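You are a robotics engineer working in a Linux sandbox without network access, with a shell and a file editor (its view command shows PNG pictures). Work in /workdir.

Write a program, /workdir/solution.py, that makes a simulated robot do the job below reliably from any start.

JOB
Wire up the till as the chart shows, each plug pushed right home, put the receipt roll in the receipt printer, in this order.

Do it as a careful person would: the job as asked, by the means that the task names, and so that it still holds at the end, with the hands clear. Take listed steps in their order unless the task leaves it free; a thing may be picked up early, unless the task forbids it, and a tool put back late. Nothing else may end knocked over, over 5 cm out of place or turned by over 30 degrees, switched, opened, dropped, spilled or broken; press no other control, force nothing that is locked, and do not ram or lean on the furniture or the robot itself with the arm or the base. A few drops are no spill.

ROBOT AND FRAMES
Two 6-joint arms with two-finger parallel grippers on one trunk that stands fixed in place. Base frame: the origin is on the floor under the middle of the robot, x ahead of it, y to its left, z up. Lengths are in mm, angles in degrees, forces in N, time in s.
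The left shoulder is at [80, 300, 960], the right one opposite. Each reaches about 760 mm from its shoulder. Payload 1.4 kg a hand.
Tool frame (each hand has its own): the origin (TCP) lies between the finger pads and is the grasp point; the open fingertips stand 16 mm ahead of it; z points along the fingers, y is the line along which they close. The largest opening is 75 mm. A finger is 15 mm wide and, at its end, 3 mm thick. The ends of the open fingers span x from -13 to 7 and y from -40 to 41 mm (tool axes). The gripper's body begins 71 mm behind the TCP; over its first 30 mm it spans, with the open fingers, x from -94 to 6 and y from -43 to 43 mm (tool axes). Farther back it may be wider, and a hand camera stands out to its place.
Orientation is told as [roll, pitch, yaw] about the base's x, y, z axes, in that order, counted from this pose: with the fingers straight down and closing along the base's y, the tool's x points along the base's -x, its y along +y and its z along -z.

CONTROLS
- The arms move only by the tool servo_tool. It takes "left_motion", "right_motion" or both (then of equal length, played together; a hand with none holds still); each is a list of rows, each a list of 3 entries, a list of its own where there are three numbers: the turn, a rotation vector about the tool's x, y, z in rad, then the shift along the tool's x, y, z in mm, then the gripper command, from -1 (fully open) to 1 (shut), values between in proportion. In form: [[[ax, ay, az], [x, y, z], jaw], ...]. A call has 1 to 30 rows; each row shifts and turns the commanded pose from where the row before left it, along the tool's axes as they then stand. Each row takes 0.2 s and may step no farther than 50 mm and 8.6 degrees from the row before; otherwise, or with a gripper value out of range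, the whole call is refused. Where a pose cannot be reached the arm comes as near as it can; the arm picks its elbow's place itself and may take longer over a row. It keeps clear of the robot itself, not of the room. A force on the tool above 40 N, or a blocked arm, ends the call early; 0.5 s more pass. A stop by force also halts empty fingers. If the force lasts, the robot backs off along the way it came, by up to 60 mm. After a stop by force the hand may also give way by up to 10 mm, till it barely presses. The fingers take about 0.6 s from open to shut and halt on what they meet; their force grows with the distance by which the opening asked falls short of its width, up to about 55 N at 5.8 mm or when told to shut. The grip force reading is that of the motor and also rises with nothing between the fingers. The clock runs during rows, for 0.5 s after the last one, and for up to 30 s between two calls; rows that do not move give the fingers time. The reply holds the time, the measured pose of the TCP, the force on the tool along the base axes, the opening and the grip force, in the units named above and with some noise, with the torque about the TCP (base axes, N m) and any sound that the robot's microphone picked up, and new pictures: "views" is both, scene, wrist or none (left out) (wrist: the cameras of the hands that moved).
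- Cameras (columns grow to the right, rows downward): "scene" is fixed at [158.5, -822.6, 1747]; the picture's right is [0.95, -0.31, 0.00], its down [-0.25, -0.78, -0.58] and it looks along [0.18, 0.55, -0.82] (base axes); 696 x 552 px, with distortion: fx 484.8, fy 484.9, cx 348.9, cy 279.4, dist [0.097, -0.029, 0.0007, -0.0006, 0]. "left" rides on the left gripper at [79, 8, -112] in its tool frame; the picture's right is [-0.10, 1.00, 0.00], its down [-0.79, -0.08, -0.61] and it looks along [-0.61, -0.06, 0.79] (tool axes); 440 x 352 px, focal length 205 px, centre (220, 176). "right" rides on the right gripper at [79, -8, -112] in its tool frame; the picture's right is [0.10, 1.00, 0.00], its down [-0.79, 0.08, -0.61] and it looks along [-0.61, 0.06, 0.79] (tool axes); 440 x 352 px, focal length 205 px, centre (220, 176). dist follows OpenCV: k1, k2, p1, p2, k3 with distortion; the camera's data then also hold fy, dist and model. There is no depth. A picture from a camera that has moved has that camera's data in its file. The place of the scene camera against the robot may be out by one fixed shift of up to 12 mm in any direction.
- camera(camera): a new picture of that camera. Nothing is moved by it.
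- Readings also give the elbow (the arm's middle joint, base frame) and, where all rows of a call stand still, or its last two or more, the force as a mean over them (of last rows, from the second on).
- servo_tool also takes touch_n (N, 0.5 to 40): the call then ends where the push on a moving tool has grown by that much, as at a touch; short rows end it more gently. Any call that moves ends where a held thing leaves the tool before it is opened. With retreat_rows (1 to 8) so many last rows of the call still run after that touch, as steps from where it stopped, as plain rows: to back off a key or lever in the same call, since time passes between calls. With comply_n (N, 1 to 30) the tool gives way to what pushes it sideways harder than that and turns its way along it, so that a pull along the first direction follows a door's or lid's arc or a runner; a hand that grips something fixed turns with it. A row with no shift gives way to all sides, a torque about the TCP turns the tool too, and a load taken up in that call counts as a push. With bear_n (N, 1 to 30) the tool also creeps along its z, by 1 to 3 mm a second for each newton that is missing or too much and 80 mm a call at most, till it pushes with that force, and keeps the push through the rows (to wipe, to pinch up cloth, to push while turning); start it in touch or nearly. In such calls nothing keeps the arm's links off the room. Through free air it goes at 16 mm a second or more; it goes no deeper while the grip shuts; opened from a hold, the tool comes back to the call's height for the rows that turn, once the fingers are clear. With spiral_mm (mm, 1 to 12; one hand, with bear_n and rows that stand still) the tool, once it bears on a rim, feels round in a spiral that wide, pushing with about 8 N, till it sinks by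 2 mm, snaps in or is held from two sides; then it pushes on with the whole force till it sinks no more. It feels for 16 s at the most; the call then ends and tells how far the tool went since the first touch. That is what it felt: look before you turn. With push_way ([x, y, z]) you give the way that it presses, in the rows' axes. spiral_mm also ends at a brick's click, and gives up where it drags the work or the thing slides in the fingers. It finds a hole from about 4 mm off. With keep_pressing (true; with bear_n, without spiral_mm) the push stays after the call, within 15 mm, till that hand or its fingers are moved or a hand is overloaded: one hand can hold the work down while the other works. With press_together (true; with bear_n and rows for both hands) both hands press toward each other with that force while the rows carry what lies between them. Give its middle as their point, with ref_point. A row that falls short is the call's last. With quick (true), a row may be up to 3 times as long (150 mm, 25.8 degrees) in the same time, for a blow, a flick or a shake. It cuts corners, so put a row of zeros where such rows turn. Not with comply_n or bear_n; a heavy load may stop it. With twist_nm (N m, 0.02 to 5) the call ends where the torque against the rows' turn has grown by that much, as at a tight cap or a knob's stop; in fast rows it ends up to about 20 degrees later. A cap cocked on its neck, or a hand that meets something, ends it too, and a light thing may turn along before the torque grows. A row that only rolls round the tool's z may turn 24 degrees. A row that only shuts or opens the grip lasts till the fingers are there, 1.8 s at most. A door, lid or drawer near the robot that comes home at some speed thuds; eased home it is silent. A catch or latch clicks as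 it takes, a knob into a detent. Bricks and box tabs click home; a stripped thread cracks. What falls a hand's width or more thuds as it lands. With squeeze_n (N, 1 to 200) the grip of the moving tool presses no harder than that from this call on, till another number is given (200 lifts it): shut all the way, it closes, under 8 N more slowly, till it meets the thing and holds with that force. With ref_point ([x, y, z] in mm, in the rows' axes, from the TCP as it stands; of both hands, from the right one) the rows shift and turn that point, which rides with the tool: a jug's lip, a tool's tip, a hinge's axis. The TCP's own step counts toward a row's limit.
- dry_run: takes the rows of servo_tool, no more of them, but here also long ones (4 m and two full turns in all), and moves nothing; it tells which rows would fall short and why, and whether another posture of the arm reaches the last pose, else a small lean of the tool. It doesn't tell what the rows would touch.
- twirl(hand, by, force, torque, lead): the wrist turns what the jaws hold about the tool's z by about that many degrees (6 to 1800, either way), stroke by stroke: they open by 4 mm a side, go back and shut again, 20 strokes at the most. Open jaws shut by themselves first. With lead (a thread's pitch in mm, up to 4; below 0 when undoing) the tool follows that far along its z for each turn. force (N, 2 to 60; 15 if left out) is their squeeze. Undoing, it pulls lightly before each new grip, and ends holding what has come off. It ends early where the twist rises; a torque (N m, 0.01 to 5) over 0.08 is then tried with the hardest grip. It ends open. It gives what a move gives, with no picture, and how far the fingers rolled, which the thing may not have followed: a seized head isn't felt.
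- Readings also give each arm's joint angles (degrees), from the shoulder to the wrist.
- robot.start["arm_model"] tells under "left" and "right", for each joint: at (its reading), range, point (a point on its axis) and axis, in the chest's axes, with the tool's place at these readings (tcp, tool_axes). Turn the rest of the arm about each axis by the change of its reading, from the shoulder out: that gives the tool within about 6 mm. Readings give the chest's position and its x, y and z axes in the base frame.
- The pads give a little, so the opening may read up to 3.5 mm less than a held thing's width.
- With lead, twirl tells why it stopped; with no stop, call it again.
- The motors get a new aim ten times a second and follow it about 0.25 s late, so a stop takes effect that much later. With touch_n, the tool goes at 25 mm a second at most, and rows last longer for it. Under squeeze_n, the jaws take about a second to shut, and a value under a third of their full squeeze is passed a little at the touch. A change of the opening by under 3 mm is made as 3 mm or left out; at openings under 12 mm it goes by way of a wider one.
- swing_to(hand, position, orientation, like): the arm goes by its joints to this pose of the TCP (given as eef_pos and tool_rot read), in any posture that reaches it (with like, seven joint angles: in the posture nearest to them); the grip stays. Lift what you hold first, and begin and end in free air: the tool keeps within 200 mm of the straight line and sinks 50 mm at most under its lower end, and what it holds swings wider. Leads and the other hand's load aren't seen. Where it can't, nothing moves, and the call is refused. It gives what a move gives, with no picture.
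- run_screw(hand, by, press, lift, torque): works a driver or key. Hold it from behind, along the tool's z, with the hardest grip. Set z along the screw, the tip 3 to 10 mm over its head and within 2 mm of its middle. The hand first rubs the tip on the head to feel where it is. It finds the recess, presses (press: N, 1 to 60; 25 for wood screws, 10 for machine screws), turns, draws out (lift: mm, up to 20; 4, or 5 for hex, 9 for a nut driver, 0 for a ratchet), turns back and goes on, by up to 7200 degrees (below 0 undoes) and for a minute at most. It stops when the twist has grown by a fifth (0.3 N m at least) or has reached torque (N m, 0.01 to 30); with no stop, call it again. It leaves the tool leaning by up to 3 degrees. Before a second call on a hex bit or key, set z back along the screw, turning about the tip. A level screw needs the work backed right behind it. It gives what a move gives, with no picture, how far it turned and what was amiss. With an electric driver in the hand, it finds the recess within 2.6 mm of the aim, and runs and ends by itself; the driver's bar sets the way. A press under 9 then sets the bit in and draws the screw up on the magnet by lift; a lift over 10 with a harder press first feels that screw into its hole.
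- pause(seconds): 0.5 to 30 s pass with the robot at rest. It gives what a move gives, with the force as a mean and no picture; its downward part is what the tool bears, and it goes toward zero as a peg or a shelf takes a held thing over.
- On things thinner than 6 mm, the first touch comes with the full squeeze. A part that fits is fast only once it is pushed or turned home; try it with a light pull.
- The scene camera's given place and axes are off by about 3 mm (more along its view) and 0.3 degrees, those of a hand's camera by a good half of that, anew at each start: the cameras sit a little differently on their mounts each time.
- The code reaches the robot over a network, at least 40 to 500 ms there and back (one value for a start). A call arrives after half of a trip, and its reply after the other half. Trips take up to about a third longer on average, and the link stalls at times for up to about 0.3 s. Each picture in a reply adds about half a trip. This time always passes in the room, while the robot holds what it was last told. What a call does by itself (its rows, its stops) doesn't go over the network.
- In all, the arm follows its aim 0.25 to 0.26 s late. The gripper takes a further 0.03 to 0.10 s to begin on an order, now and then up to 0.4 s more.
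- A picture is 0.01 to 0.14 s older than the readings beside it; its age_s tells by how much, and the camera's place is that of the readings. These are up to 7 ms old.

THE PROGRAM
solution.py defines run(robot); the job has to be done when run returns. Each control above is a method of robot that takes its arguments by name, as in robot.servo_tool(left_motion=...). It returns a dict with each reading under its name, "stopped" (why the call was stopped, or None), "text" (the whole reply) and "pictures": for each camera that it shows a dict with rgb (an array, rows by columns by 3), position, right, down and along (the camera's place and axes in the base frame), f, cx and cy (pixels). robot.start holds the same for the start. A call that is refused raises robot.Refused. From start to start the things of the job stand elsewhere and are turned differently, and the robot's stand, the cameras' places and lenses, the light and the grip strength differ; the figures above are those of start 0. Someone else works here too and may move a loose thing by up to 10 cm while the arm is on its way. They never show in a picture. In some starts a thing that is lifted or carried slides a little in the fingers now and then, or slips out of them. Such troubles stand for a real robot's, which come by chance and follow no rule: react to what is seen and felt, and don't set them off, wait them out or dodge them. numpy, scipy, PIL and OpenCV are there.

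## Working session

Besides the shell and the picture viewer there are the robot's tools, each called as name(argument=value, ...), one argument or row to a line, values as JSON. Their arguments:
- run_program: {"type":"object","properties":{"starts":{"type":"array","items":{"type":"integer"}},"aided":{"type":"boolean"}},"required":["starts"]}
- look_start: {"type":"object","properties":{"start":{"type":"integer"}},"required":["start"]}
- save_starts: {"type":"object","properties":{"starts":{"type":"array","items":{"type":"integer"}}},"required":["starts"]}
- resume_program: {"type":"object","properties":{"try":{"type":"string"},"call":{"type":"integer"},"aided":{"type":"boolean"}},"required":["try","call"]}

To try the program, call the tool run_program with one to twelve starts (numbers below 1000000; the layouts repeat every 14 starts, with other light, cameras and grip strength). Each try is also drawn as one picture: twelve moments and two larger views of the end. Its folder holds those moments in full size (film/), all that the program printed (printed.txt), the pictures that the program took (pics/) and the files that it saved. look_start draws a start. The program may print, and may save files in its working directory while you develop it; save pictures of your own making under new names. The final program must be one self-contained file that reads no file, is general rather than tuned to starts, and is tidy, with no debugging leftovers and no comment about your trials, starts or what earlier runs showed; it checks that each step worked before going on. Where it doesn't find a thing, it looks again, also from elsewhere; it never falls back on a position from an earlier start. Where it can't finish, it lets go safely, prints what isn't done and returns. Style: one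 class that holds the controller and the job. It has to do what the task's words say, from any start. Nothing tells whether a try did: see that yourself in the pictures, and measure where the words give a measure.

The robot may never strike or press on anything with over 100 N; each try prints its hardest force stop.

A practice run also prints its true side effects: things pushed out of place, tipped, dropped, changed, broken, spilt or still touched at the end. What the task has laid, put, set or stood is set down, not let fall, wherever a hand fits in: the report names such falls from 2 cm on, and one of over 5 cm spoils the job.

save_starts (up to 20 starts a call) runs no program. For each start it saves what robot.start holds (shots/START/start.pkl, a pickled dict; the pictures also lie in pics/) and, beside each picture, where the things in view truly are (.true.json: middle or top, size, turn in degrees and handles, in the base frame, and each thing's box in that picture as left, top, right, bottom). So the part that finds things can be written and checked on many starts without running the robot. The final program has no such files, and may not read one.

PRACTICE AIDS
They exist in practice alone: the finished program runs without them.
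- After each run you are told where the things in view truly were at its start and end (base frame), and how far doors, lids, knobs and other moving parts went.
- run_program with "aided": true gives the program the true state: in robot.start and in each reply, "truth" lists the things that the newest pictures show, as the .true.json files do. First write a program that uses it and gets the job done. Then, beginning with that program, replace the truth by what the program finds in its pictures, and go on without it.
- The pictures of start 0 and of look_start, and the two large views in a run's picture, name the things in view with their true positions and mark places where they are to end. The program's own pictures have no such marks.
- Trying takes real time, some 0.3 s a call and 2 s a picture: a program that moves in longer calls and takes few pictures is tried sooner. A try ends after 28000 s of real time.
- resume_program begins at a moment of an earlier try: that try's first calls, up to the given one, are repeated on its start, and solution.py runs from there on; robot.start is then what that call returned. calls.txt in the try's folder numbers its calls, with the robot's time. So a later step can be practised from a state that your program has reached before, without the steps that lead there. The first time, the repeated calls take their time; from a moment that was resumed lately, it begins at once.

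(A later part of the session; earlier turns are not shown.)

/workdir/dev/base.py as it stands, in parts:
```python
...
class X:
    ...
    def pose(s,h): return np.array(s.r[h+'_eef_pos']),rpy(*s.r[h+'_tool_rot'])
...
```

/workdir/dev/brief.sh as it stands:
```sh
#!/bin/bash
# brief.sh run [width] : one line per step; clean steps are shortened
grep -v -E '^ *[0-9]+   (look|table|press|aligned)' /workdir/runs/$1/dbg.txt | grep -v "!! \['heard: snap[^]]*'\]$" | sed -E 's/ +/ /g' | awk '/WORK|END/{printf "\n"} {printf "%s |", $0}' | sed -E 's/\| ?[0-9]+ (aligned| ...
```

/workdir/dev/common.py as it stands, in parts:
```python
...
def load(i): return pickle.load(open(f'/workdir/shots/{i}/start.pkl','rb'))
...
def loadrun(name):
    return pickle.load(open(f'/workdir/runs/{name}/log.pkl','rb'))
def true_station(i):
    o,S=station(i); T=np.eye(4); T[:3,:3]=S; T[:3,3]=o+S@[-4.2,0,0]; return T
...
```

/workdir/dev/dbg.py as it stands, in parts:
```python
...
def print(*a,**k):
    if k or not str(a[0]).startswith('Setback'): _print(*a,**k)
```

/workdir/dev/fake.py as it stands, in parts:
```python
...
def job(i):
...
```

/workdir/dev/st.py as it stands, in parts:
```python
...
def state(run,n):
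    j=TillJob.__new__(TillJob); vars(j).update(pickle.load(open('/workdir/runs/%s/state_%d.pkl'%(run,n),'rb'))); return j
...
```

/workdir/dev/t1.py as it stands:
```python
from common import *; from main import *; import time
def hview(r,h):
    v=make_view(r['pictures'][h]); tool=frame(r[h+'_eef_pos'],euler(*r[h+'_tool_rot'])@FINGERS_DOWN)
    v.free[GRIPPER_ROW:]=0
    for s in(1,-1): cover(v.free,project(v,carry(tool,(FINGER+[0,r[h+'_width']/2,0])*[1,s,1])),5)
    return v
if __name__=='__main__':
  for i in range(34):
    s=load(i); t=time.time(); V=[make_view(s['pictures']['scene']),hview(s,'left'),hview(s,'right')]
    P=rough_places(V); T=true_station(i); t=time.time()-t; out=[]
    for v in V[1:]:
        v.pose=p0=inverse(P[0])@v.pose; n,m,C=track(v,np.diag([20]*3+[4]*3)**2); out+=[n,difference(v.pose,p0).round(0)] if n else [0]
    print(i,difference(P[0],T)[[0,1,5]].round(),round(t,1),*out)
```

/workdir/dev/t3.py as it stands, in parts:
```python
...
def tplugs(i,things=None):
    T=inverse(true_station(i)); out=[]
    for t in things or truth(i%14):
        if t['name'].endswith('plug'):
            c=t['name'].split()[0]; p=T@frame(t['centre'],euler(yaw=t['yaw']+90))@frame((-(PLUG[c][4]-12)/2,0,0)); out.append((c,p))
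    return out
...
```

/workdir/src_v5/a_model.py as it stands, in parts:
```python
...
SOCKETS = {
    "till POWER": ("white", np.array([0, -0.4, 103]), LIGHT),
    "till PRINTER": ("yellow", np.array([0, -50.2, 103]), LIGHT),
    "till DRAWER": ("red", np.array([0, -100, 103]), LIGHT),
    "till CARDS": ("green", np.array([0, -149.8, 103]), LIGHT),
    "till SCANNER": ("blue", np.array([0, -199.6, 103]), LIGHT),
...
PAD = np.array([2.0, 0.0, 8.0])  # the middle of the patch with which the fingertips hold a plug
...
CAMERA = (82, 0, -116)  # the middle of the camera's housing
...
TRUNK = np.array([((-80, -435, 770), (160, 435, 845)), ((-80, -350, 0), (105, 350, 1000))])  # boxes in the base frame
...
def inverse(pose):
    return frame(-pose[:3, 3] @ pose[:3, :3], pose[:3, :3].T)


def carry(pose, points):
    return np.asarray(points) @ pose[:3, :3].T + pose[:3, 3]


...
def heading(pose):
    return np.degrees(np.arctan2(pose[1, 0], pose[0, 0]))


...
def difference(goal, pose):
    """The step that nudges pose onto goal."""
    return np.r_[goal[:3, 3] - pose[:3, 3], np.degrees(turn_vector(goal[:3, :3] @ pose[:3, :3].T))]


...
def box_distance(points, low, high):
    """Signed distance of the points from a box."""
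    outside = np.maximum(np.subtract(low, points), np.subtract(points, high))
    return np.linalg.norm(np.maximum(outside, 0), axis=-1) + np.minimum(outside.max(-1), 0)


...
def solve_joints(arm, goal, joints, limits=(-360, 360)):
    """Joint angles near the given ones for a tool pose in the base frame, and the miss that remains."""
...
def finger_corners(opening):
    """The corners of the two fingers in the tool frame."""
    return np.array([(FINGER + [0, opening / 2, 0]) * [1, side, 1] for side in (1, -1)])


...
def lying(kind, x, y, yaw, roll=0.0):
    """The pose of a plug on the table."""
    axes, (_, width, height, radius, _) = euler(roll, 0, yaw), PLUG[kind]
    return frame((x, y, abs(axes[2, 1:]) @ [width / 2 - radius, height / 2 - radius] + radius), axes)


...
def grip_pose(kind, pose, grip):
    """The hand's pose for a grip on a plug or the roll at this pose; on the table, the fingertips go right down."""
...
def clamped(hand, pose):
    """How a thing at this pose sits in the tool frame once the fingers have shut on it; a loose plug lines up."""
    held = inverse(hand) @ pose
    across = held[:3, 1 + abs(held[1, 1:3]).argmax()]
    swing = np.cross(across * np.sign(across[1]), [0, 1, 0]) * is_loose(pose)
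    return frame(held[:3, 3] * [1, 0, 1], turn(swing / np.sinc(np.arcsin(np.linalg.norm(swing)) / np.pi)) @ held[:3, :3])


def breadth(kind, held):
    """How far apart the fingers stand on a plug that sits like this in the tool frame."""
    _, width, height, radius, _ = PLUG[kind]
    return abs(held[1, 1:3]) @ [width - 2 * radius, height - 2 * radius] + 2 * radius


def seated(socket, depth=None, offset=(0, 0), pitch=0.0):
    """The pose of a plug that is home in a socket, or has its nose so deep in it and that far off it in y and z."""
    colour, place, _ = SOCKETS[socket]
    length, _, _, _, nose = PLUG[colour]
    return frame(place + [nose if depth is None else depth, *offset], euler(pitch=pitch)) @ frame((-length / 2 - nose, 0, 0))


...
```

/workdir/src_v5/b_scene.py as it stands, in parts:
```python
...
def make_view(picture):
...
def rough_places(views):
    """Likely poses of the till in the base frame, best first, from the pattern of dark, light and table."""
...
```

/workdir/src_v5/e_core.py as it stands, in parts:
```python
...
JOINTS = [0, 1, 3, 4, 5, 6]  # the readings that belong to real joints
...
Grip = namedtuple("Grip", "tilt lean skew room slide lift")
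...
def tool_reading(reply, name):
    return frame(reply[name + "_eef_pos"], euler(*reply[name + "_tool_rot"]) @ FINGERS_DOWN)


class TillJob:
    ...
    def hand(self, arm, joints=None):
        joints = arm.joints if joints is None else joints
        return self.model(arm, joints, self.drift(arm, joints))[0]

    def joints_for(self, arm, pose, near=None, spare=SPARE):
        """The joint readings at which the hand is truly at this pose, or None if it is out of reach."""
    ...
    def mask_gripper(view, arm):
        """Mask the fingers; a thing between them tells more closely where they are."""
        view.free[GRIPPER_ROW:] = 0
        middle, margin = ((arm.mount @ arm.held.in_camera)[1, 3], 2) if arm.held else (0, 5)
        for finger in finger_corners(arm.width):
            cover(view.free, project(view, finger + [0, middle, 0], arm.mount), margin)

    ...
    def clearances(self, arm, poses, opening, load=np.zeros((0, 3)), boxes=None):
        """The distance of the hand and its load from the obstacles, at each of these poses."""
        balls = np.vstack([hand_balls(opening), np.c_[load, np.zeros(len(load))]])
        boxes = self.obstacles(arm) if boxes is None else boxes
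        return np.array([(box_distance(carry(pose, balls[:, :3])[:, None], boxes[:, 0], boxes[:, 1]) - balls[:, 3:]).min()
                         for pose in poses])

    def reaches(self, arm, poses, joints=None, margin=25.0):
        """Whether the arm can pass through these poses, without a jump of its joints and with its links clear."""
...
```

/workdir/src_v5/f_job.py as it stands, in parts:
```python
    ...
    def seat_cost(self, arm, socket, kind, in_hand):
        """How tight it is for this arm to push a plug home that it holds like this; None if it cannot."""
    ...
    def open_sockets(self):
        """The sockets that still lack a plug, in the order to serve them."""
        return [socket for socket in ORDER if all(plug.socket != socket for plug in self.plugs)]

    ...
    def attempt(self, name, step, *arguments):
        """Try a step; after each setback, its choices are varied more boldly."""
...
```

View /workdir/runs/026_start9/film.png

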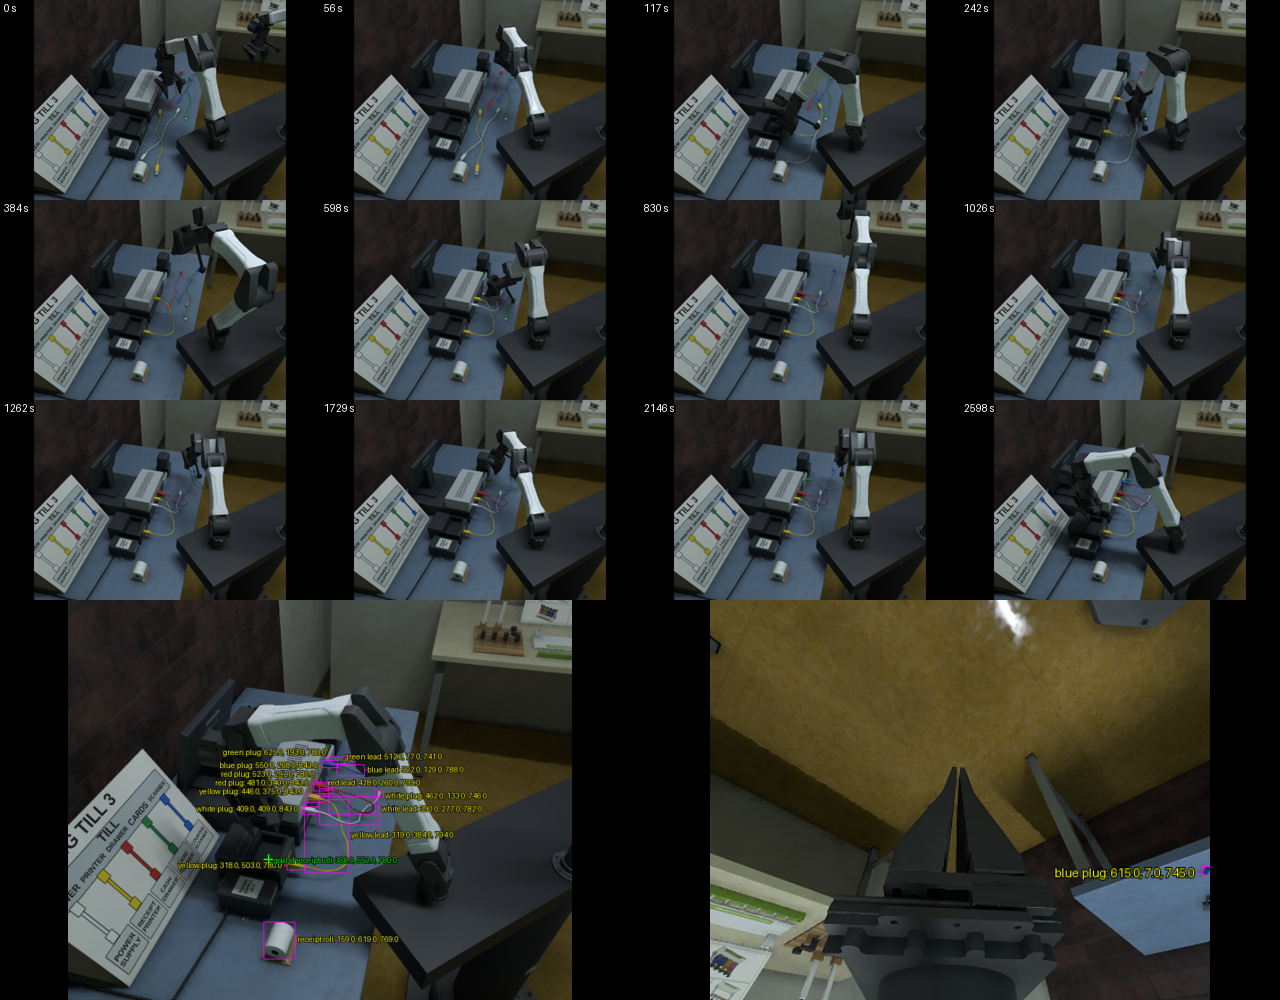

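```bash
cd /workdir && dev/brief.sh 026_start9 230 | head -40; cat dev/t3.py | head -30
```

```text
 20 printer : l yellow (-102 303 7/101) (t20 l0 k0 r22 s-13 u0) w14.9 28 LAY (-135 -121 7/-75) [421, 0, -40, 0] HOME |
 48 PRINTER : l yellow (-131 -125 6/-64)  w14.9 HOME 73 SHIFT None None 73 SHIFT (-195 4 6/-105) 0 75 SHIFT None None 75 SHIFT (-195 2 6/-106) 0 |
 75 power supply : l white (-136 2 6/-76) (t20 l0 k20 r22 s0 u0) w12.0 |
 90 power supply : l white (-194 8 6/-104) (t43 l0 k0 r22 s-7 u0) 91 !! ["left : row 10 (row 10: the arm would meet the robot's body; short by 3.0 mm and 6.0 degrees)"] 92 SB the arm was stopped (out of reach) |
 92 power supply : l white (-194 8 6/-104)  93 !! ["left : row 2 (row 2: the arm would meet the robot's body; short by 2.0 mm and 4.0 degrees)"] 94 SB the arm was stopped (out of reach) |
 94 power supply : l white (-194 8 6/-104) (t43 l0 k0 r12 s-3 u0) 95 !! ["left : row 2 (row 2: the arm would meet the robot's body; short by 2.0 mm and 4.0 degrees)"] 96 SB the arm was stopped (out of reach) |
 96 power supply : l white (-194 8 6/-104) (t43 l0 k0 r22 s-7 u0) 97 !! ["left : row 2 (row 2: the arm would meet the robot's body; short by 2.0 mm and 5.0 degrees)"] 98 SB the arm was stopped (out of reach) |
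 98 power supply : l white (-194 8 6/-104) (t43 l0 k0 r22 s1 u0) 99 !! ["left : row 2 (row 2: the arm would meet the robot's body; short by 1.0 mm and 4.0 degrees)"] 100 SB the arm was stopped (out of reach) |
 100 power supply : l white (-194 8 6/-104) (t43 l0 k0 r22 s-7 u0) 108 !! ['stopped in row 1 (left hand): the force on the tool passed its limit at 40 N (the readings are from after the stop); the commanded pose is now the measure
 121 power supply : l white (-79 256 7/0) (t43 l0 k-12 r22 s-3 u0) 129 !! ['stopped in row 1 (left hand): the force on the tool passed its limit at 40 N (the readings are from after the stop); the commanded pose is now the measure
 143 power supply : l white (-103 311 7/7) (t43 l0 k0 r12 s-7 u0) 146 !! ["left : row 1 (row 1: the arm would meet the robot's body; short by 11.0 mm and 4.0 degrees)"] 147 SB the arm was stopped (out of reach) |
 147 power supply : l white (-106 310 8/7)  148 !! ["left : row 6 (row 6: the arm would meet the robot's body; short by 9.0 mm and 1.0 degrees)"] 149 SB the arm was stopped (out of reach) |
 149 power supply : l white (-106 310 8/7)  152 !! ["left : row 1 (row 1: the arm would meet the robot's body; short by 14.0 mm and 5.0 degrees)"] 153 !! ["stopped (left hand): the arm was blocked (hand on the robot's body); the c
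 153 power supply : l white (-110 309 7/8) (t35 l0 k0 r22 s-7 u0) 156 !! ["left : row 1 (row 1: the arm would meet the robot's body; short by 10.0 mm and 1.0 degrees)"] 157 SB the arm was stopped (out of reach) |
 157 power supply : l white (-107 310 8/7) (t43 l0 k0 r12 s-3 u0) 160 !! ["left : row 1 (row 1: the arm would meet the robot's body; short by 9.0 mm and 3.0 degrees)"] 161 SB the arm was stopped (out of reach) |
 161 power supply : l white (-101 311 10/8)P-5 (t43 l0 k0 r22 s-7 u0) 164 !! ["left : row 1 (row 1: the arm would meet the robot's body; short by 16.0 mm and 5.0 degrees)"] 165 SB the arm was stopped (out of reach) |
 165 POWER : l white (-97 311 9/7)  168 !! ["left : row 1 (row 1: the arm would meet the robot's body; short by 5.0 mm and 2.0 degrees)"] 169 SB the arm was stopped (out of reach) |
 169 POWER : l white (-96 311 8/7) (t43 l0 k0 r22 s-7 u0) 172 !! ["left : row 1 (row 1: the arm would meet the robot's body; short by 7.0 mm and 3.0 degrees)"] 173 SB the arm was stopped (out of reach) |
 173 POWER : l white (-96 311 8/8) (t43 l0 k-12 r22 s-3 u0) w12.0 183 LAY (-110 -265 6/-75) [421, 0, -40, 0] HOME |
 202 drawer : l red (-69 -463 5/-87) (t48.5 l0 k0 r22 s-7 u0) w14.9 213 LAY (-110 -374 7/-75) [421, 0, -40, -50] HOME |
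 233 DRAWER : l red (-77 -385 7/-48)  w14.9 HOME 259 SHIFT (-173 -381 6/-84) 0 |
 259 card reader : l green (-148 -411 5/-84) (t35 l0 k0 r22 s0 u6.05) w16.1 276 SHIFT (-195 -354 6/-82) 0 |
 276 card reader : l green (-176 -384 6/-82) (t20 l0 k0 r22 s0 u6.05) w15.8 |
 293 card reader : l green (-195 -360 5/-82) (t43 l0 k12 r22 s-3 u0) w15.8 302 LAY (-166 -439 6/-75) [396, 0, -40, -50] HOME 324 SHIFT None None |
 324 CARDS : l green (-16 -305 40/0)  w16.1 338 !! ['heard: pop'] 338 LAY (-166 -439 6/-75) [396, 0, -40, -50] HOME 370 SHIFT (-195 -462 6/-97) 0 |
 370 CARDS : l green (-177 -432 6/-67) (t35 l-10 k20 r22 s0 u6.05) 379 SB lies on another face than it seemed to 381 SHIFT None None |
 381 CARDS : l green (-16 -305 40/0)  w16.1 395 !! ['heard: pop'] 395 LAY (-135 -54 6/75) [400, 0, -20, -45] 395 LAY (-150 -62 6/75) [400, 0, -20, -45] 395 LAY (-166 -71 6/75) [400, 0, -20, -45] 395 LAY (-110 -40 6/75) [400, 0, -2
 429 CARDS : l green (-164 -488 6/-47) (t43 l0 k-12 r22 s-7 u0) 433 SB is not where it was 433 SHIFT None None |
 433 CARDS : l green (-16 -305 40/0)  w16.1 447 !! ['heard: pop'] 447 LAY (-166 -439 6/-75) [396, 0, -40, -50] HOME |
 480 CARDS : l green (-176 -435 6/-66) (t48.5 l0 k0 r22 s-3 u0) 491 SB lies on another face than it seemed to 493 SHIFT None None |
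 493 CARDS : l green (-16 -305 40/0)  w16.1 507 !! ['heard: pop'] 507 LAY (-150 -62 6/75) [400, 0, -20, -45] 507 LAY (-166 -71 6/75) [400, 0, -20, -45] 507 LAY (-135 -54 6/75) [400, 0, -20, -45] 507 LAY (-166 -121 6/75) [400, 0, -
 542 CARDS : l green (-181 -476 6/-62)  544 SB lies tipped 544 SHIFT (-195 -501 6/-121) 145.00 |
 544 CARDS : r green (-181 -471 7/-61)R88 (t0 l34 k-20 r22 s0 u0) 548 SB has moved 548 SHIFT None None |
 548 CARDS : l green (-16 -305 40/0) (t48.5 l0 k0 r22 s-3 u0) w16.1 564 !! ['heard: pop'] 564 LAY (-150 -448 6/-75) [396, 0, -40, -50] M HOME |
 611 CARDS : l green (-143 -448 6/-52) (t43 l0 k0 r12 s-3 u0) 620 SB lies on another face than it seemed to 622 SHIFT None None |
 622 CARDS : l green (-16 -305 40/0) (t43 l0 k0 r22 s-7 u0) w16.1 635 !! ['heard: pop'] 635 LAY (-166 -439 6/-75) [396, 0, -40, -50] HOME |
 667 CARDS : l green (-223 -434 6/-79) (t43 l0 k0 r12 s-3 u0) 676 SB lies on another face than it seemed to 678 SHIFT (-195 -500 6/-132) 145.00 |
 678 CARDS : r green (-225 -440 9/-72)R90 (t0 l-10 k160 r12 s0 u9.35) 682 SB has moved |
 682 scanner : l blue (-124 -506 4/-72) (t48.5 l0 k0 r22 s-10 u0) 690 !! ['stopped in row 8 (left hand): the force on the tool passed its limit at 40 N (the readings are from after the stop); the commanded pose is now the measured
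from t1 import *
def tplugs(i,things=None):
    T=inverse(true_station(i)); out=[]
    for t in things or truth(i%14):
        if t['name'].endswith('plug'):
            c=t['name'].split()[0]; p=T@frame(t['centre'],euler(yaw=t['yaw']+90))@frame((-(PLUG[c][4]-12)/2,0,0)); out.append((c,p))
    return out
if __name__=='__main__':
  ims=[]; RR=[]; st=[]; tt=0
  for i in range(34):
    s=load(i); T=true_station(i); tp=tplugs(i)
    for h in('left','right'):
        v=hview(s,h); v.pose=inverse(T)@v.pose; track(v,np.diag([8]*3+[3]*3)**2); t=time.time()
        v.table=table_hue(v)
        if v.table is None: continue
        X=read_table(v); shown=X.shown; F=X.plugs; RR.append((round(X.roll[0],2),*X.roll[1][:3,3].round(),round((heading(X.roll[1])+90)%180-90),round(X.roll[1][2,1]),i)) if X.roll else print(i,h,'no roll') if h=='left' else 0; tt+=time.time()-t; im=v.image.astype(np.uint8).copy(); bad=[]; hit=set()
        for sh,c,p in F:
            d,k=min((np.linalg.norm((p-q)[:2,3]),k) for k,(cc,q) in enumerate(tp) if cc==c); e=difference(p,tp[k][1])
            if d>35 or abs(e[5])>12: bad.append(('false',c,round(sh,2),p[:2,3].round(),e[[0,1,5]].round()))
            else: st.append(sh)
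            hit.add(k); u=project(v,carry(p,np.array([[0,0,0],[30,0,0.]]))).astype(int); cv2.arrowedLine(im,tuple(u[0]),tuple(u[1]),(255,0,255),1)
        for k,(c,q) in enumerate(tp):
            if k not in hit and sample(shown.astype(np.float32),grid_cells(carry(q,lattice([-35,0,35],[-22,0,22],[0])[:,:,0]))).min()>.9: bad.append(('miss',c,q[:2,3].round()))
        if bad: print(i,h,*bad); ims.append(im[:236])
  print(len(st),np.percentile(st,[5,25,50]),tt/68); save('z',grid(ims[:12],3))
  print(np.array(RR))
```

```bash
cd /workdir/dev && cat t1.py | head -20; cat common.py | head -40; cat > rough.py <<'EOF'
from t1 import *
import sys
for i in list(range(14))+[23]:
    s=load(i); j=TillJob(SimpleNamespace(start=s)); T=true_station(i)
    views=[make_view(s['pictures'][n]) for n in ('left','right','scene')]
    for v,a in zip(views,j.arms): j.mask_gripper(v,a)
    t=time.time(); a=rough_places(views)[0]; b=rough_places(views[2:])[0]
    print(i,difference(a,T)[[0,1,5]].round(1),difference(b,T)[[0,1,5]].round(1),round(time.time()-t,1),views[2].pose[:3,3].round())
EOF
OMP_NUM_THREADS=1 python rough.py
```

```text
from common import *; from main import *; import time
def hview(r,h):
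    v=make_view(r['pictures'][h]); tool=frame(r[h+'_eef_pos'],euler(*r[h+'_tool_rot'])@FINGERS_DOWN)
    v.free[GRIPPER_ROW:]=0
    for s in(1,-1): cover(v.free,project(v,carry(tool,(FINGER+[0,r[h+'_width']/2,0])*[1,s,1])),5)
    return v
if __name__=='__main__':
  for i in range(34):
    s=load(i); t=time.time(); V=[make_view(s['pictures']['scene']),hview(s,'left'),hview(s,'right')]
    P=rough_places(V); T=true_station(i); t=time.time()-t; out=[]
    for v in V[1:]:
        v.pose=p0=inverse(P[0])@v.pose; n,m,C=track(v,np.diag([20]*3+[4]*3)**2); out+=[n,difference(v.pose,p0).round(0)] if n else [0]
    print(i,difference(P[0],T)[[0,1,5]].round(),round(t,1),*out)
import cv2, numpy as np, pickle, json
from scipy.spatial.transform import Rotation as Rot
def load(i): return pickle.load(open(f'/workdir/shots/{i}/start.pkl','rb'))
def proj(p,P):
    P=np.asarray(P,float); d=P-p['position']
    z=d@p['along']; x=d@p['right']/z; y=d@p['down']/z
    if 'dist' in p:
        k1,k2,p1,p2,k3=p['dist'][:5]; r=x*x+y*y; g=1+k1*r+k2*r*r+k3*r**3
        x,y=x*g+2*p1*x*y+p2*(r+2*x*x), y*g+p1*(r+2*y*y)+2*p2*x*y
    return np.stack([p['cx']+p['f']*x,p['cy']+p.get('fy',p['f'])*y],-1)
def ortho(p,z,xr=(200,900),yr=(-750,700),s=1.0):
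    X,Y=np.meshgrid(np.arange(xr[1],xr[0],-s),np.arange(yr[1],yr[0],-s),indexing='ij')
    uv=proj(p,np.stack([X,Y,np.full_like(X,z)],-1).astype(float)).astype(np.float32)
    return cv2.remap(p['rgb'],uv[...,0],uv[...,1],cv2.INTER_CUBIC)
def save(n,im): cv2.imwrite(f'/workdir/pics/{n}.png',np.ascontiguousarray(im[...,::-1]) if im.ndim==3 else im)
def grid(ims,n):
    ims=list(ims)
    while len(ims)%n: ims.append(np.zeros_like(ims[0]))
    return np.vstack([np.hstack(ims[i:i+n]) for i in range(0,len(ims),n)])
def truth(i):
    T={}
    for c in ['scene','left','right']:
        for t in json.load(open(f'/workdir/shots/{i}/pics/000_{c}.true.json'))['things']: T[(t['name'],tuple(t['centre']))]=t
    return list(T.values())
def station(i):
    "pose of frame with roll at (-50,+325)"
    t=[t for t in truth(i%14) if t['name']=='receipt roll'][0]
    R=Rot.from_euler('z',t['yaw'],degrees=True).as_matrix()
    return np.array([*t['centre'][:2],740.])-R@[-50,325,0],R
def sortho(p,st,z,xr=(-300,450),yr=(-650,500),s=1.0):
    X,Y=np.meshgrid(np.arange(xr[1],xr[0],-s),np.arange(yr[1],yr[0],-s),indexing='ij')
    uv=proj(p,np.stack([X,Y,np.full_like(X,z)],-1).astype(float)@st[1].T+st[0]).astype(np.float32)
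    return cv2.remap(p['rgb'],uv[...,0],uv[...,1],cv2.INTER_CUBIC)
def face(p,st,x=0,yr=(-430,290),zr=(-10,150),s=0.5):
    Z,Y=np.meshgrid(np.arange(zr[1],zr[0],-s),np.arange(yr[1],yr[0],-s),indexing='ij')
    uv=proj(p,np.stack([np.full_like(Y,x),Y,Z],-1).astype(float)@st[1].T+st[0]).astype(np.float32)
    return cv2.remap(p['rgb'],uv[...,0],uv[...,1],cv2.INTER_CUBIC)
def loadrun(name):
    return pickle.load(open(f'/workdir/runs/{name}/log.pkl','rb'))
def true_station(i):
0 [ 4.2  0.  -1. ] [-0.8  0.   0. ] 2.9 [ 158. -823. 1747.]
1 [19.2  5.  -4. ] [224.2 415.   10. ] 3.1 [ 228.  505. 1759.]
2 [ 9.2 55.   0. ] [ 9.2 50.  -2. ] 3.3 [  19.  -48. 1958.]
3 [ 9.2 -5.   0. ] [  4.2 -15.    0. ] 3.3 [ 186.  262. 1967.]
4 [9.2 0.  0. ] [-5.8  0.   1. ] 3.3 [ 157. -313. 1972.]
5 [-15.8 -25.   -5. ] [4.2 0.  1. ] 3.4 [-119.  372. 1716.]
6 [ 14.2 -10.    4. ] [14.2 -5.   0. ] 3.4 [ 171.   12. 2020.]
7 [  9.2 -10.   -2. ] [244.2 410.    7. ] 3.3 [ 212.  487. 1797.]
8 [-0.8  0.   0. ] [-10.8  80.    0. ] 3.2 [ 244.  110. 1982.]
9 [18.8  8.4 -3. ] [13.8  8.4 -2. ] 2.9 [-312.  796. 1629.]
10 [-5.8  0.   0. ] [-0.8  0.   1. ] 3.0 [  31.  -16. 1485.]
11 [4.2 0.  0. ] [4.2 0.  0. ] 3.1 [-545. -807. 1737.]
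12 [-0.8 -5.   0. ] [  4.2 -20.   -1. ] 3.3 [ 189.  -61. 2024.]
13 [ 4.2  5.  -1. ] [ 4.2  5.  -1. ] 3.5 [  43. -156. 2337.]
23 [-1.2  8.4  1. ] [-131.2 -461.6    1. ] 3.2 [ 522. -373. 1825.]
```

```bash
cd /workdir && awk '$1>=366 && $1<=381' runs/026_start9/dbg.txt | cut -c1-220 | head -30; cat dev/show.py
```

```text
 366   look l marks 7 [-75.8 -161.6 127.5 -0.7 -25.1 0.1] corr [0.4 0.4 0.8]
 366   out cash drawer 0.09 1.00
 368   look l marks 6 [-75.3 -307.8 130.4 -1.3 -25.2 0.9] corr [-1.9 0.2 2.4]
 368   out card reader -0.01 0.98
 370   look l marks 2 [-209.1 -274.2 161.3 0.1 -39.4 -75.1] corr [0.2 0.7 -0.9]
 370   table b(-153 -512 5 / -76)1.0 g(-177 -432 6 / -67)1.0 b(-109 -183 5 / 80)0.4? roll (-47 324 35 / -0)
 370 SHIFT (-195 -462 6 / -97) 0
 370 WORK till CARDS : l green (-177 -432 6 / -67) (t35 l-10 k20 r22 s0 u6.05)
 372   look l marks 1 [-196.4 -415.7 102.9 -12.5 -34.6 -39.7] corr [1.0 0.4 -0.2]
 376   look l marks 1 [-179.2 -428.1 46.7 -12.2 -34.4 -36.9] corr [-0.6 -0.1 -0.1]
 379 SETBACK till CARDS : a green plug lies on another face than it seemed to [10.1, 3.4]
 381 SHIFT None None
 381 WORK till CARDS : l green (-16 -305 40 / 0) (t43 l0 k0 r22 s-3 u0)
import sys; sys.path.insert(0,'/workdir/dev')
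from common import *
run=sys.argv[1]; ns=[int(a) for a in sys.argv[2].split(',')]
z=float(sys.argv[3]) if len(sys.argv)>3 else 1
box=tuple(int(a) for a in sys.argv[4].split(',')) if len(sys.argv)>4 else (0,0,440,352)
V=views(run); ks=sorted(V)
ims=[]
for n in ns:
    k=min(ks,key=lambda a:abs(a-n)); ims.append(crop(V[k][1]['rgb'],box,z,1.2,k))
save('show',grid(ims,max(1,int(1400//ims[0].shape[1]))if len(ims)>1 else 1))
```

```bash
cd /workdir && python dev/show.py 026_start9 370,372,376,381,484,488 1.5 0,0,440,250 && awk '$1>=478 && $1<=493' runs/026_start9/dbg.txt | cut -c1-220 | head
```

```text
 478   look l marks 6 [-72.1 -306.7 129.6 -1.2 -25.5 1.1] corr [-0.7 -0.2 1.6]
 478   out card reader 0.08 1.00
 480   look l marks 2 [-210.7 -273.3 162.3 0.1 -39.2 -75.1] corr [0.6 0.6 -0.4]
 480   table b(-154 -510 5 / -77)1.0 g(-176 -435 6 / -66)0.9 w(-92 -255 8 / -82)0.8? b(-84 -179 5 / 67)0.6? roll (-47 324 35 / -0)
 480 WORK till CARDS : l green (-176 -435 6 / -66) (t48.5 l0 k0 r22 s-3 u0)
 482   look l marks 1 [-184.6 -411.3 87.0 0.3 -48.3 -66.7] corr [0.4 0.0 -0.4]
 486   look l marks 1 [-180.3 -425.3 35.9 0.0 -48.2 -64.2] corr [0.2 -0.0 -0.5]
 491 SETBACK till CARDS : a green plug lies on another face than it seemed to [10.1, 3.4]
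 493 SHIFT None None
 493 WORK till CARDS : l green (-16 -305 40 / 0) (t43 l0 k0 r22 s-3 u0)
```

View /workdir/pics/show.png

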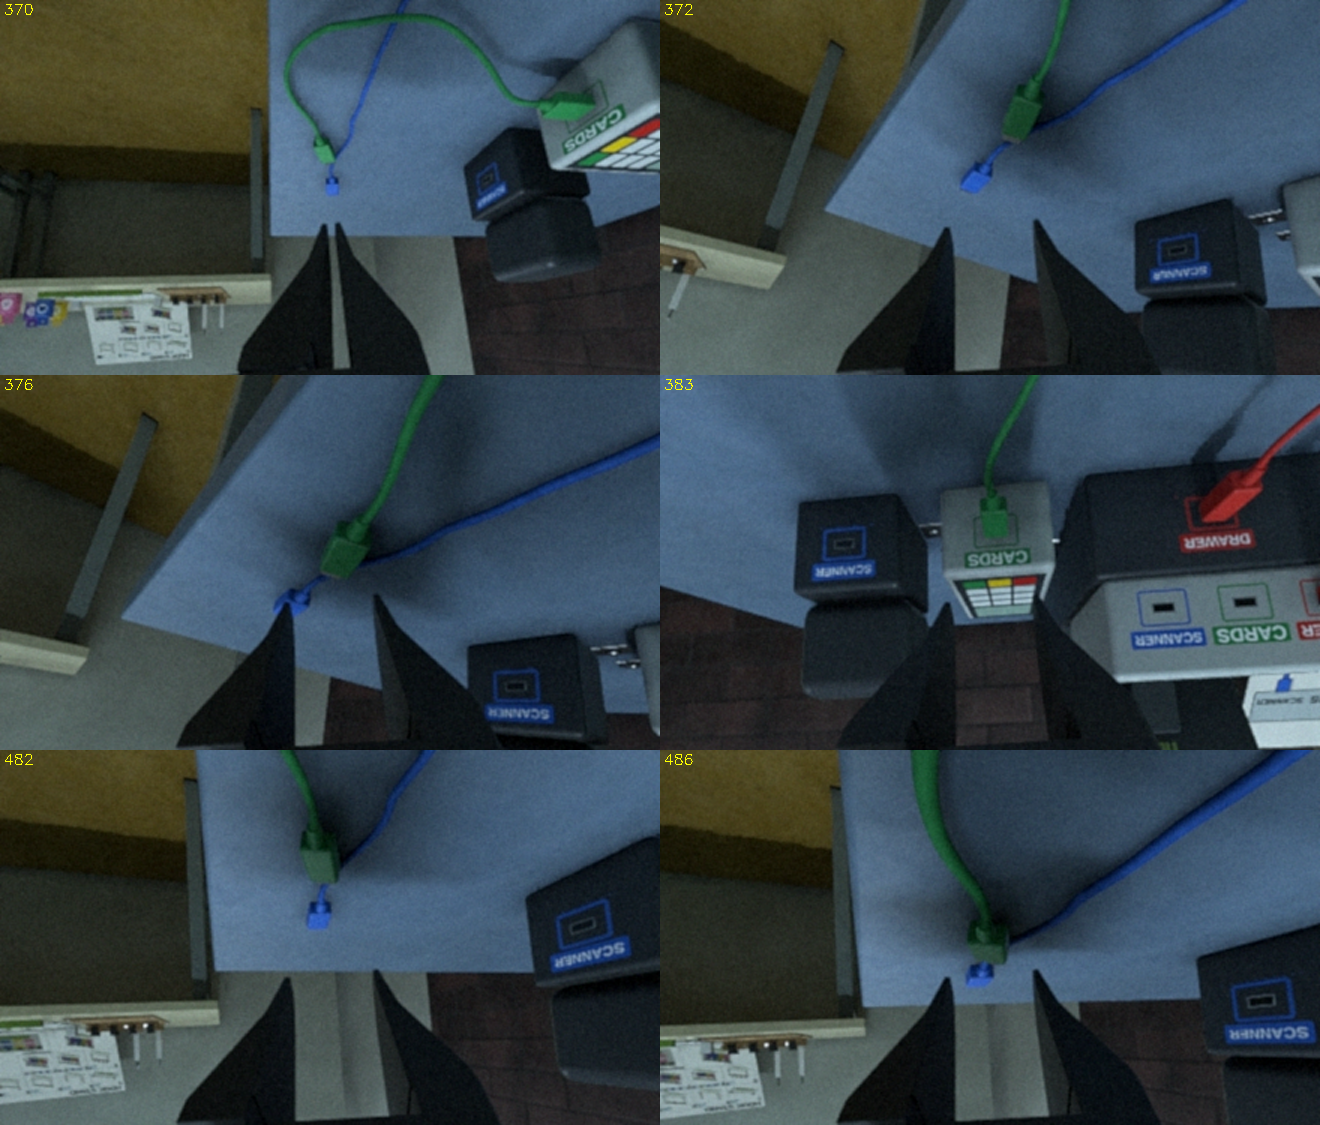

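```bash
cd /workdir/dev && cat st.py; cat > g9.py <<'EOF'
from st import *
import sys
run=sys.argv[1]; lo,hi=int(sys.argv[2]),int(sys.argv[3]); j=state(run,int(sys.argv[4])); L=loadrun(run); n=0
for e in L:
    if e[0] in('servo_tool','swing_to','camera'):
        n+=1
        if lo<=n<=hi:
            r=e[2]; a=j.arms[0 if 'left_motion' in e[1] else 1]; q=np.array(r[a.name+'_joint angles'])[JOINTS]; q=solve_joints(a,tool_reading(r,a.name),q)[0]
            h=j.hand(a,q); print(n,np.r_[h[:3,3]].round(1),'pad',carry(h,PAD).round(1),'low',carry(h,finger_corners(r[a.name+'_width']))[...,2].min(1).round(1),'F',r[a.name+'_force'],'w',r[a.name+'_width'],q.round())
print([(p.kind,p.pose[:3,3].round(1),round(heading(p.pose))) for p in j.plugs if not p.socket])
EOF
python g9.py 026_start9 485 491 491; python g9.py 026_start9 375 379 379;  python g9.py 026_start9 614 620 620
```

```text
from t3 import *
import pickle,traceback
def state(run,n):
    j=TillJob.__new__(TillJob); vars(j).update(pickle.load(open('/workdir/runs/%s/state_%d.pkl'%(run,n),'rb'))); return j
def hand6(T):
    T=T@frame(axes=FINGERS_DOWN); return np.r_[T[:3,3],Rotation.from_matrix(T[:3,:3]).as_euler('xyz',degrees=True)].round(1)
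485 [-180.5 -425.3   36.3] pad [-178.5 -429.5   29.5] low [21.1 21. ] F [-1.0, -0.1, 4.0] w 39.1 [ 33.  55.  81. -10.  99.   8.]
486 [-180.5 -425.3   36.1] pad [-178.5 -429.5   29.3] low [20.9 20.8] F [-1.2, 0.6, 2.4] w 39.1 [ 33.  55.  81. -10.  99.   8.]
487 [-179.9 -430.4   20.4] pad [-177.9 -434.7   13.7] low [5.3 5.3] F [-7.7, 3.3, 3.7] w 39.1 [ 33.  58.  81. -14.  98.   7.]
488 [-180.1 -429.1   20.5] pad [-178.1 -433.4   13.7] low [5.3 5.3] F [-6.7, 3.2, 3.2] w 39.1 [ 33.  58.  81. -15.  98.   7.]
489 [-180.2 -427.6   20.4] pad [-178.2 -432.    13.7] low [5.3 5.3] F [-8.7, 4.5, 3.7] w 39.1 [ 32.  57.  82. -15.  98.   7.]
490 [-179.1 -428.1   20. ] pad [-177.1 -432.4   13.3] low [4.8 4.9] F [-6.8, 4.7, 3.8] w 10.3 [ 32.  58.  82. -15.  98.   7.]
491 [-179.2 -428.3   20. ] pad [-177.2 -432.7   13.3] low [4.8 4.9] F [-7.3, 4.4, 4.4] w 10.1 [ 32.  58.  82. -15.  98.   7.]
[('blue', array([-153.5, -510.2,    5.2]), -77), ('green', array([-176.4, -433.8,    8.5]), -65), ('white', array([ -92.2, -255.4,    8.2]), -82), ('blue', array([ -84. , -179.4,    4.9]), 67)]
375 [-179.2 -428.2   46.9] pad [-178.  -431.2   39.3] low [27.  34.4] F [-1.2, -0.5, 4.3] w 39.4 [ 31.  62.  59.  18. 100.  31.]
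376 [-179.1 -428.1   46.7] pad [-177.9 -431.1   39.1] low [26.8 34.2] F [-2.0, 0.2, 2.3] w 39.4 [31. 62. 59. 18. 99. 31.]
377 [-176.6 -428.6   26.2] pad [-175.4 -431.6   18.6] low [ 6.3 13.7] F [-0.3, -0.4, 3.6] w 39.4 [ 31.  64.  60.  15. 100.  31.]
378 [-176.2 -428.1   24.3] pad [-175.  -431.1   16.7] low [6.9 9.3] F [-0.4, -0.9, 3.6] w 10.8 [31. 64. 60. 14. 99. 31.]
379 [-176.1 -428.4   24.4] pad [-174.9 -431.5   16.8] low [7.  9.3] F [-0.7, 0.0, 3.4] w 10.1 [ 31.  64.  60.  14. 100.  31.]
[('blue', array([-153.3, -511.6,    4.9]), -76), ('green', array([-175.4, -430.7,    8.5]), -64), ('blue', array([-109.1, -182.9,    5.2]), 80)]
614 [-147.  -438.7   44.9] pad [-144.  -441.2   37.7] low [29.1 29.3] F [-8.0, 6.8, 0.2] w 28.8 [ 32.  69.  48.  21. 113.  29.]
615 [-148.3 -436.7   33.3] pad [-145.2 -439.2   26. ] low [17.6 17.5] F [2.4, -1.6, 2.1] w 28.8 [ 32.  69.  49.  19. 113.  29.]
616 [-147.1 -437.7   37.5] pad [-144.  -440.2   30.3] low [21.8 21.8] F [-2.9, 1.0, 2.6] w 28.8 [ 32.  69.  49.  19. 114.  29.]
617 [-147.  -437.7   37.3] pad [-143.9 -440.2   30.1] low [21.7 21.6] F [-2.9, 2.4, 1.4] w 28.8 [ 32.  69.  49.  19. 114.  29.]
618 [-146.8 -438.9   19.5] pad [-143.6 -441.4   12.3] low [3.7 3.8] F [-10.6, 5.8, 5.5] w 28.8 [ 32.  71.  49.  17. 114.  29.]
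619 [-147.1 -443.2   19.8] pad [-144.  -445.9   12.6] low [4.  4.2] F [-3.3, 0.5, 3.7] w 10.3 [ 32.  71.  49.  16. 113.  29.]
620 [-147.1 -443.4   19.6] pad [-144.  -446.1   12.4] low [3.8 4.1] F [-5.2, 1.9, 4.1] w 10.1 [ 32.  71.  49.  16. 113.  29.]
[('blue', array([-129.7, -507.5,    4.5]), -68), ('white', array([-110.2, -238.1,    7.3]), -84), ('green', array([-141.6, -442.8,    8.5]), -39), ('blue', array([-101.3, -164.7,    4.5]), 65)]
```

```bash
cd /workdir/dev && cat > p9.py <<'EOF'
from fake import *
j=job(9); a=j.arms[0]
for so in ('power supply','receipt printer','till POWER'):
  kind=SOCKETS[so][0]; P=lying(kind,-150,0,0)
  for tilt,slide in product((35,27,20,14,8),(-7,-10,-13)):
    g=Grip(tilt,0,0,22,slide,0); ih=clamped(grip_pose(kind,P,g),P); out=[]
    for pose in (seated(so),seated(so,-16),seated(so,-10,(0,25)),seated(so,-40,(0,5)),seated(so,-25,(0,12)),seated(so,-15,(0,35))):
        h=pose@inverse(ih); q=j.joints_for(a,h)
        cam=carry(j.till@h,CAMERA); out.append('%d/%d%s'%(*box_distance(cam,TRUNK[:,0],TRUNK[:,1]),'' if q is not None else 'X'))
    h=seated(so)@inverse(ih); q=j.joints_for(a,h)
    if so!='till POWER' or tilt<30: print(so[:6],tilt,slide,*out,'clear %.1f'%j.clearances(a,[h],breadth(kind,ih))[0],None if q is None else q.round(),j.seat_cost(a,so,kind,ih))
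EOF
OMP_NUM_THREADS=1 python p9.py | cut -c1-150
```

```text
power  35 -7 39/130 22/108 27/113 5/90 15/101 28/109 clear 11.5 [-59.  15. 146. -15.  82. -12.] None
power  35 -10 37/127 20/106 25/111 3/88 13/99 27/107 clear 14.5 [-60.  14. 147. -16.  82. -12.] None
power  35 -13 35/125 17/104 23/108 0/85 11/96 25/104 clear 17.5 [-60.  14. 148. -16.  82. -12.] None
power  27 -7 46/138 28/116 41/121 13/97 25/108 46/117 clear 8.0 [-58.  17. 138.  -2.  84. -12.] None
power  27 -10 44/135 26/113 40/119 11/94 23/106 45/114 clear 11.0 [-58.  17. 139.  -2.  84. -12.] None
power  27 -13 42/132 24/111 38/116 9/92 22/104 43/112 clear 14.0 [-58.  16. 140.  -2.  84. -12.] None
power  20 -7 55/147 38/125 56/130 27/104 40/117 62/125 clear 5.1 [-57.  21. 130.   9.  86. -12.] None
power  20 -10 53/144 37/122 55/127 26/102 38/114 61/123 clear 8.1 [-57.  20. 131.   9.  86. -12.] None
power  20 -13 51/141 35/119 54/125 25/100 37/112 59/120 clear 10.4 [-57.  20. 132.   9.  86. -12.] None
power  14 -7 66/156 50/133 70/139 41/113 53/125 75/134 clear 2.8 [-57.  25. 124.  18.  87. -11.] None
power  14 -10 64/153 48/131 68/136 39/110 51/123 74/132 clear 3.9 [-57.  24. 124.  18.  87. -11.] None
power  14 -13 62/150 47/128 67/133 38/108 50/120 73/129 clear 6.2 [-57.  24. 125.  17.  87. -11.] None
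power  8 -7 78/166 63/143 83/149 54/122 66/135 89/144 clear 0.8 [-56.  29. 117.  27.  88. -11.] None
power  8 -10 76/163 61/141 82/146 53/119 65/133 88/141 clear 0.8 [-56.  28. 117.  26.  88. -11.] None
power  8 -13 74/161 59/138 80/143 52/117 64/130 86/139 clear 2.5 [-56.  28. 118.  26.  88. -11.] None
receip 35 -7 56/122 36/96 44/102 19/75 30/88 46/97 clear 11.5 [-36.  12. 147. -14.  95.   7.] None
receip 35 -10 54/119 34/93 42/99 17/73 28/86 44/94 clear 14.5 [-36.  11. 148. -14.  95.   7.] None
receip 35 -13 52/116 32/91 40/96 15/71 26/83 42/92 clear 17.5 [-36.  11. 149. -14.  95.   7.] None
receip 27 -7 63/130 44/104 59/110 30/83 42/96 63/105 clear 7.0 [-37.  15. 139.  -0.  94.   7.] None
receip 27 -10 61/128 42/102 57/107 28/80 41/94 61/103 clear 9.9 [-37.  14. 140.  -0.  94.   7.] None
receip 27 -13 59/125 40/99 55/104 26/78 39/91 60/100 clear 12.8 [-37.  13. 140.  -0.  94.   7.] None
receip 20 -7 74/140 56/114 73/119 44/92 57/105 78/114 clear 2.6 [-38.  18. 131.  11.  93.   7.] None
receip 20 -10 72/137 54/111 72/116 43/89 55/103 77/112 clear 5.6 [-37.  18. 132.  11.  93.   7.] 3.87544579391378
receip 20 -13 70/134 52/108 70/114 41/86 54/100 76/109 clear 8.6 [-37.  17. 133.  10.  93.   7.] 0.8754457939137623
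receip 14 -7 85/149 67/123 86/128 57/101 70/114 92/124 clear -0.6 [-38.  22. 124.  20.  92.   7.] None
receip 14 -10 83/146 66/120 85/126 56/98 68/112 90/121 clear 2.4 [-38.  22. 125.  19.  92.   7.] None
receip 14 -13 81/144 64/117 84/123 54/95 67/109 89/118 clear 5.4 [-38.  21. 126.  19.  92.   7.] 4.141958576502855
receip 8 -7 97/160 80/133 100/139 71/111 83/125 105/134 clear -3.6 [-38.  27. 117.  28.  91.   7.] None
receip 8 -10 95/157 78/130 98/136 69/108 82/122 104/131 clear -0.6 [-38.  26. 118.  28.  91.   7.] None
receip 8 -13 93/154 77/128 97/133 68/105 80/119 102/129 clear 2.4 [-38.  26. 119.  28.  91.   7.] None
till P 27 -7 171/210 155/192 172/196 143/175 156/185 175/193 clear 6.3 [-14.  13. 121.  22. 104.  28.] 3.18309938044197
till P 27 -10 169/207 154/190 170/194 142/173 154/183 174/190 clear 9.0 [-14.  13. 122.  22. 104.  29.] 0.46719142280046455
till P 27 -13 167/205 152/188 169/192 140/171 153/181 172/188 clear 11.9 [-13.  12. 122.  22. 104.  29.] 0.0
till P 20 -7 184/217 169/199 187/203 158/182 170/193 190/200 clear 0.5 [-16.  18. 114.  31. 100.  28.] None
till P 20 -10 182/214 167/197 185/201 156/180 169/190 189/197 clear 3.2 [-15.  17. 114.  31. 100.  28.] None
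till P 20 -13 181/212 165/195 183/199 154/178 167/188 187/195 clear 6.2 [-15.  17. 115.  31. 100.  28.] 3.318344126490591
till P 14 -7 196/224 181/206 199/210 170/189 183/200 203/207 clear -2.5 [-17.  22. 107.  38.  97.  27.] None
till P 14 -10 194/221 179/204 198/208 169/187 181/197 201/205 clear -1.1 [-17.  22. 108.  38.  97.  27.] None
till P 14 -13 192/219 178/202 196/206 167/185 179/195 200/202 clear 1.9 [-17.  21. 108.  38.  97.  28.] None
till P 8 -7 208/231 194/214 212/218 183/197 196/207 216/215 clear -5.3 [-18.  27. 100.  46.  94.  26.] None
till P 8 -10 207/229 192/212 211/216 182/195 194/205 215/212 clear -5.1 [-18.  26. 101.  46.  94.  27.] None
till P 8 -13 205/227 190/210 209/214 180/193 193/203 213/210 clear -2.1 [-18.  26. 102.  45.  94.  27.] None
```

```bash
cd /workdir && python - <<'EOF'
import sys; sys.path.insert(0,'/workdir/dev')
from ed import E
with E('src/e_core.py') as e:
    e.r("< 35 + margin / 2","< 35 + margin / 2.5")
    e.r("PUSHING_ELBOW = 45  # degrees that the elbow has to stay bent for a push","PUSHING_ELBOW, PICKING_ELBOW = 45, 38  # degrees that the elbow has to stay bent for a push, and for a grip")
with E('src/f_job.py') as e:
    e.r("""            if self.clearances(arm, way, width + grip.room, boxes=boxes).min() > 4 and self.reaches(arm, way):
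                yield cost, grip""","""            if self.clearances(arm, way, width + grip.room, boxes=boxes).min() > 4 and self.reaches(arm, way):
                if self.joints_for(arm, hand)[2] > PICKING_ELBOW:
                    yield cost, grip""")
EOF
cat > dev/x_blue.py <<'EOF'
def experiment(j):
    j.attempt("till", j.find_till)
    j.attempt("search", j.search, lambda: len(j.plugs) == len(SOCKETS))
    for so in ("scanner", "till SCANNER"):
        while so in j.open_sockets() and j.setbacks[so] < 5:
            j.setbacks[so] += 0.1
            j.attempt(so, j.work_on, so)
    j.attempt("check", j.check_plugs)
EOF
./build.sh x_blue.py; cd dev; python - <<'EOF'
from t3 import *
for c,p in tplugs(9): print(c,p[:2,3].round(),round(heading(p)))
EOF
grep -h -E "WORK" ../runs/027_*/dbg.txt | wc -l; cat > elb.py <<'EOF'
from common import *; import glob,re
E=[]
for f in sorted(glob.glob('/workdir/runs/027_*')):
    L=loadrun(f.split('/')[-1])
    for e in L:
        if e[0]=='servo_tool' and e[1].get('squeeze_n')==12:
            a='left' if 'left_motion' in e[1] else 'right'; E.append(e[2][a+'_joint angles'][3])
print(np.sort(E)[:12],len(E))
EOF
python elb.py
```

```text
white [-128.  -89.] -101
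white [-34. 249.] 75
yellow [-34. -50.] -77
yellow [-114.  290.] 100
red [ -71. -108.] 90
red [ -73. -458.] -90
green [-180.  -61.] 95
green [-149. -411.] -85
blue [-111. -180.] 79
blue [-179. -524.] -101
166
[40.  64.7 64.7 65.  67.1 67.5 67.9 76.9 78.6 81.6 84.7 85.4] 147
```

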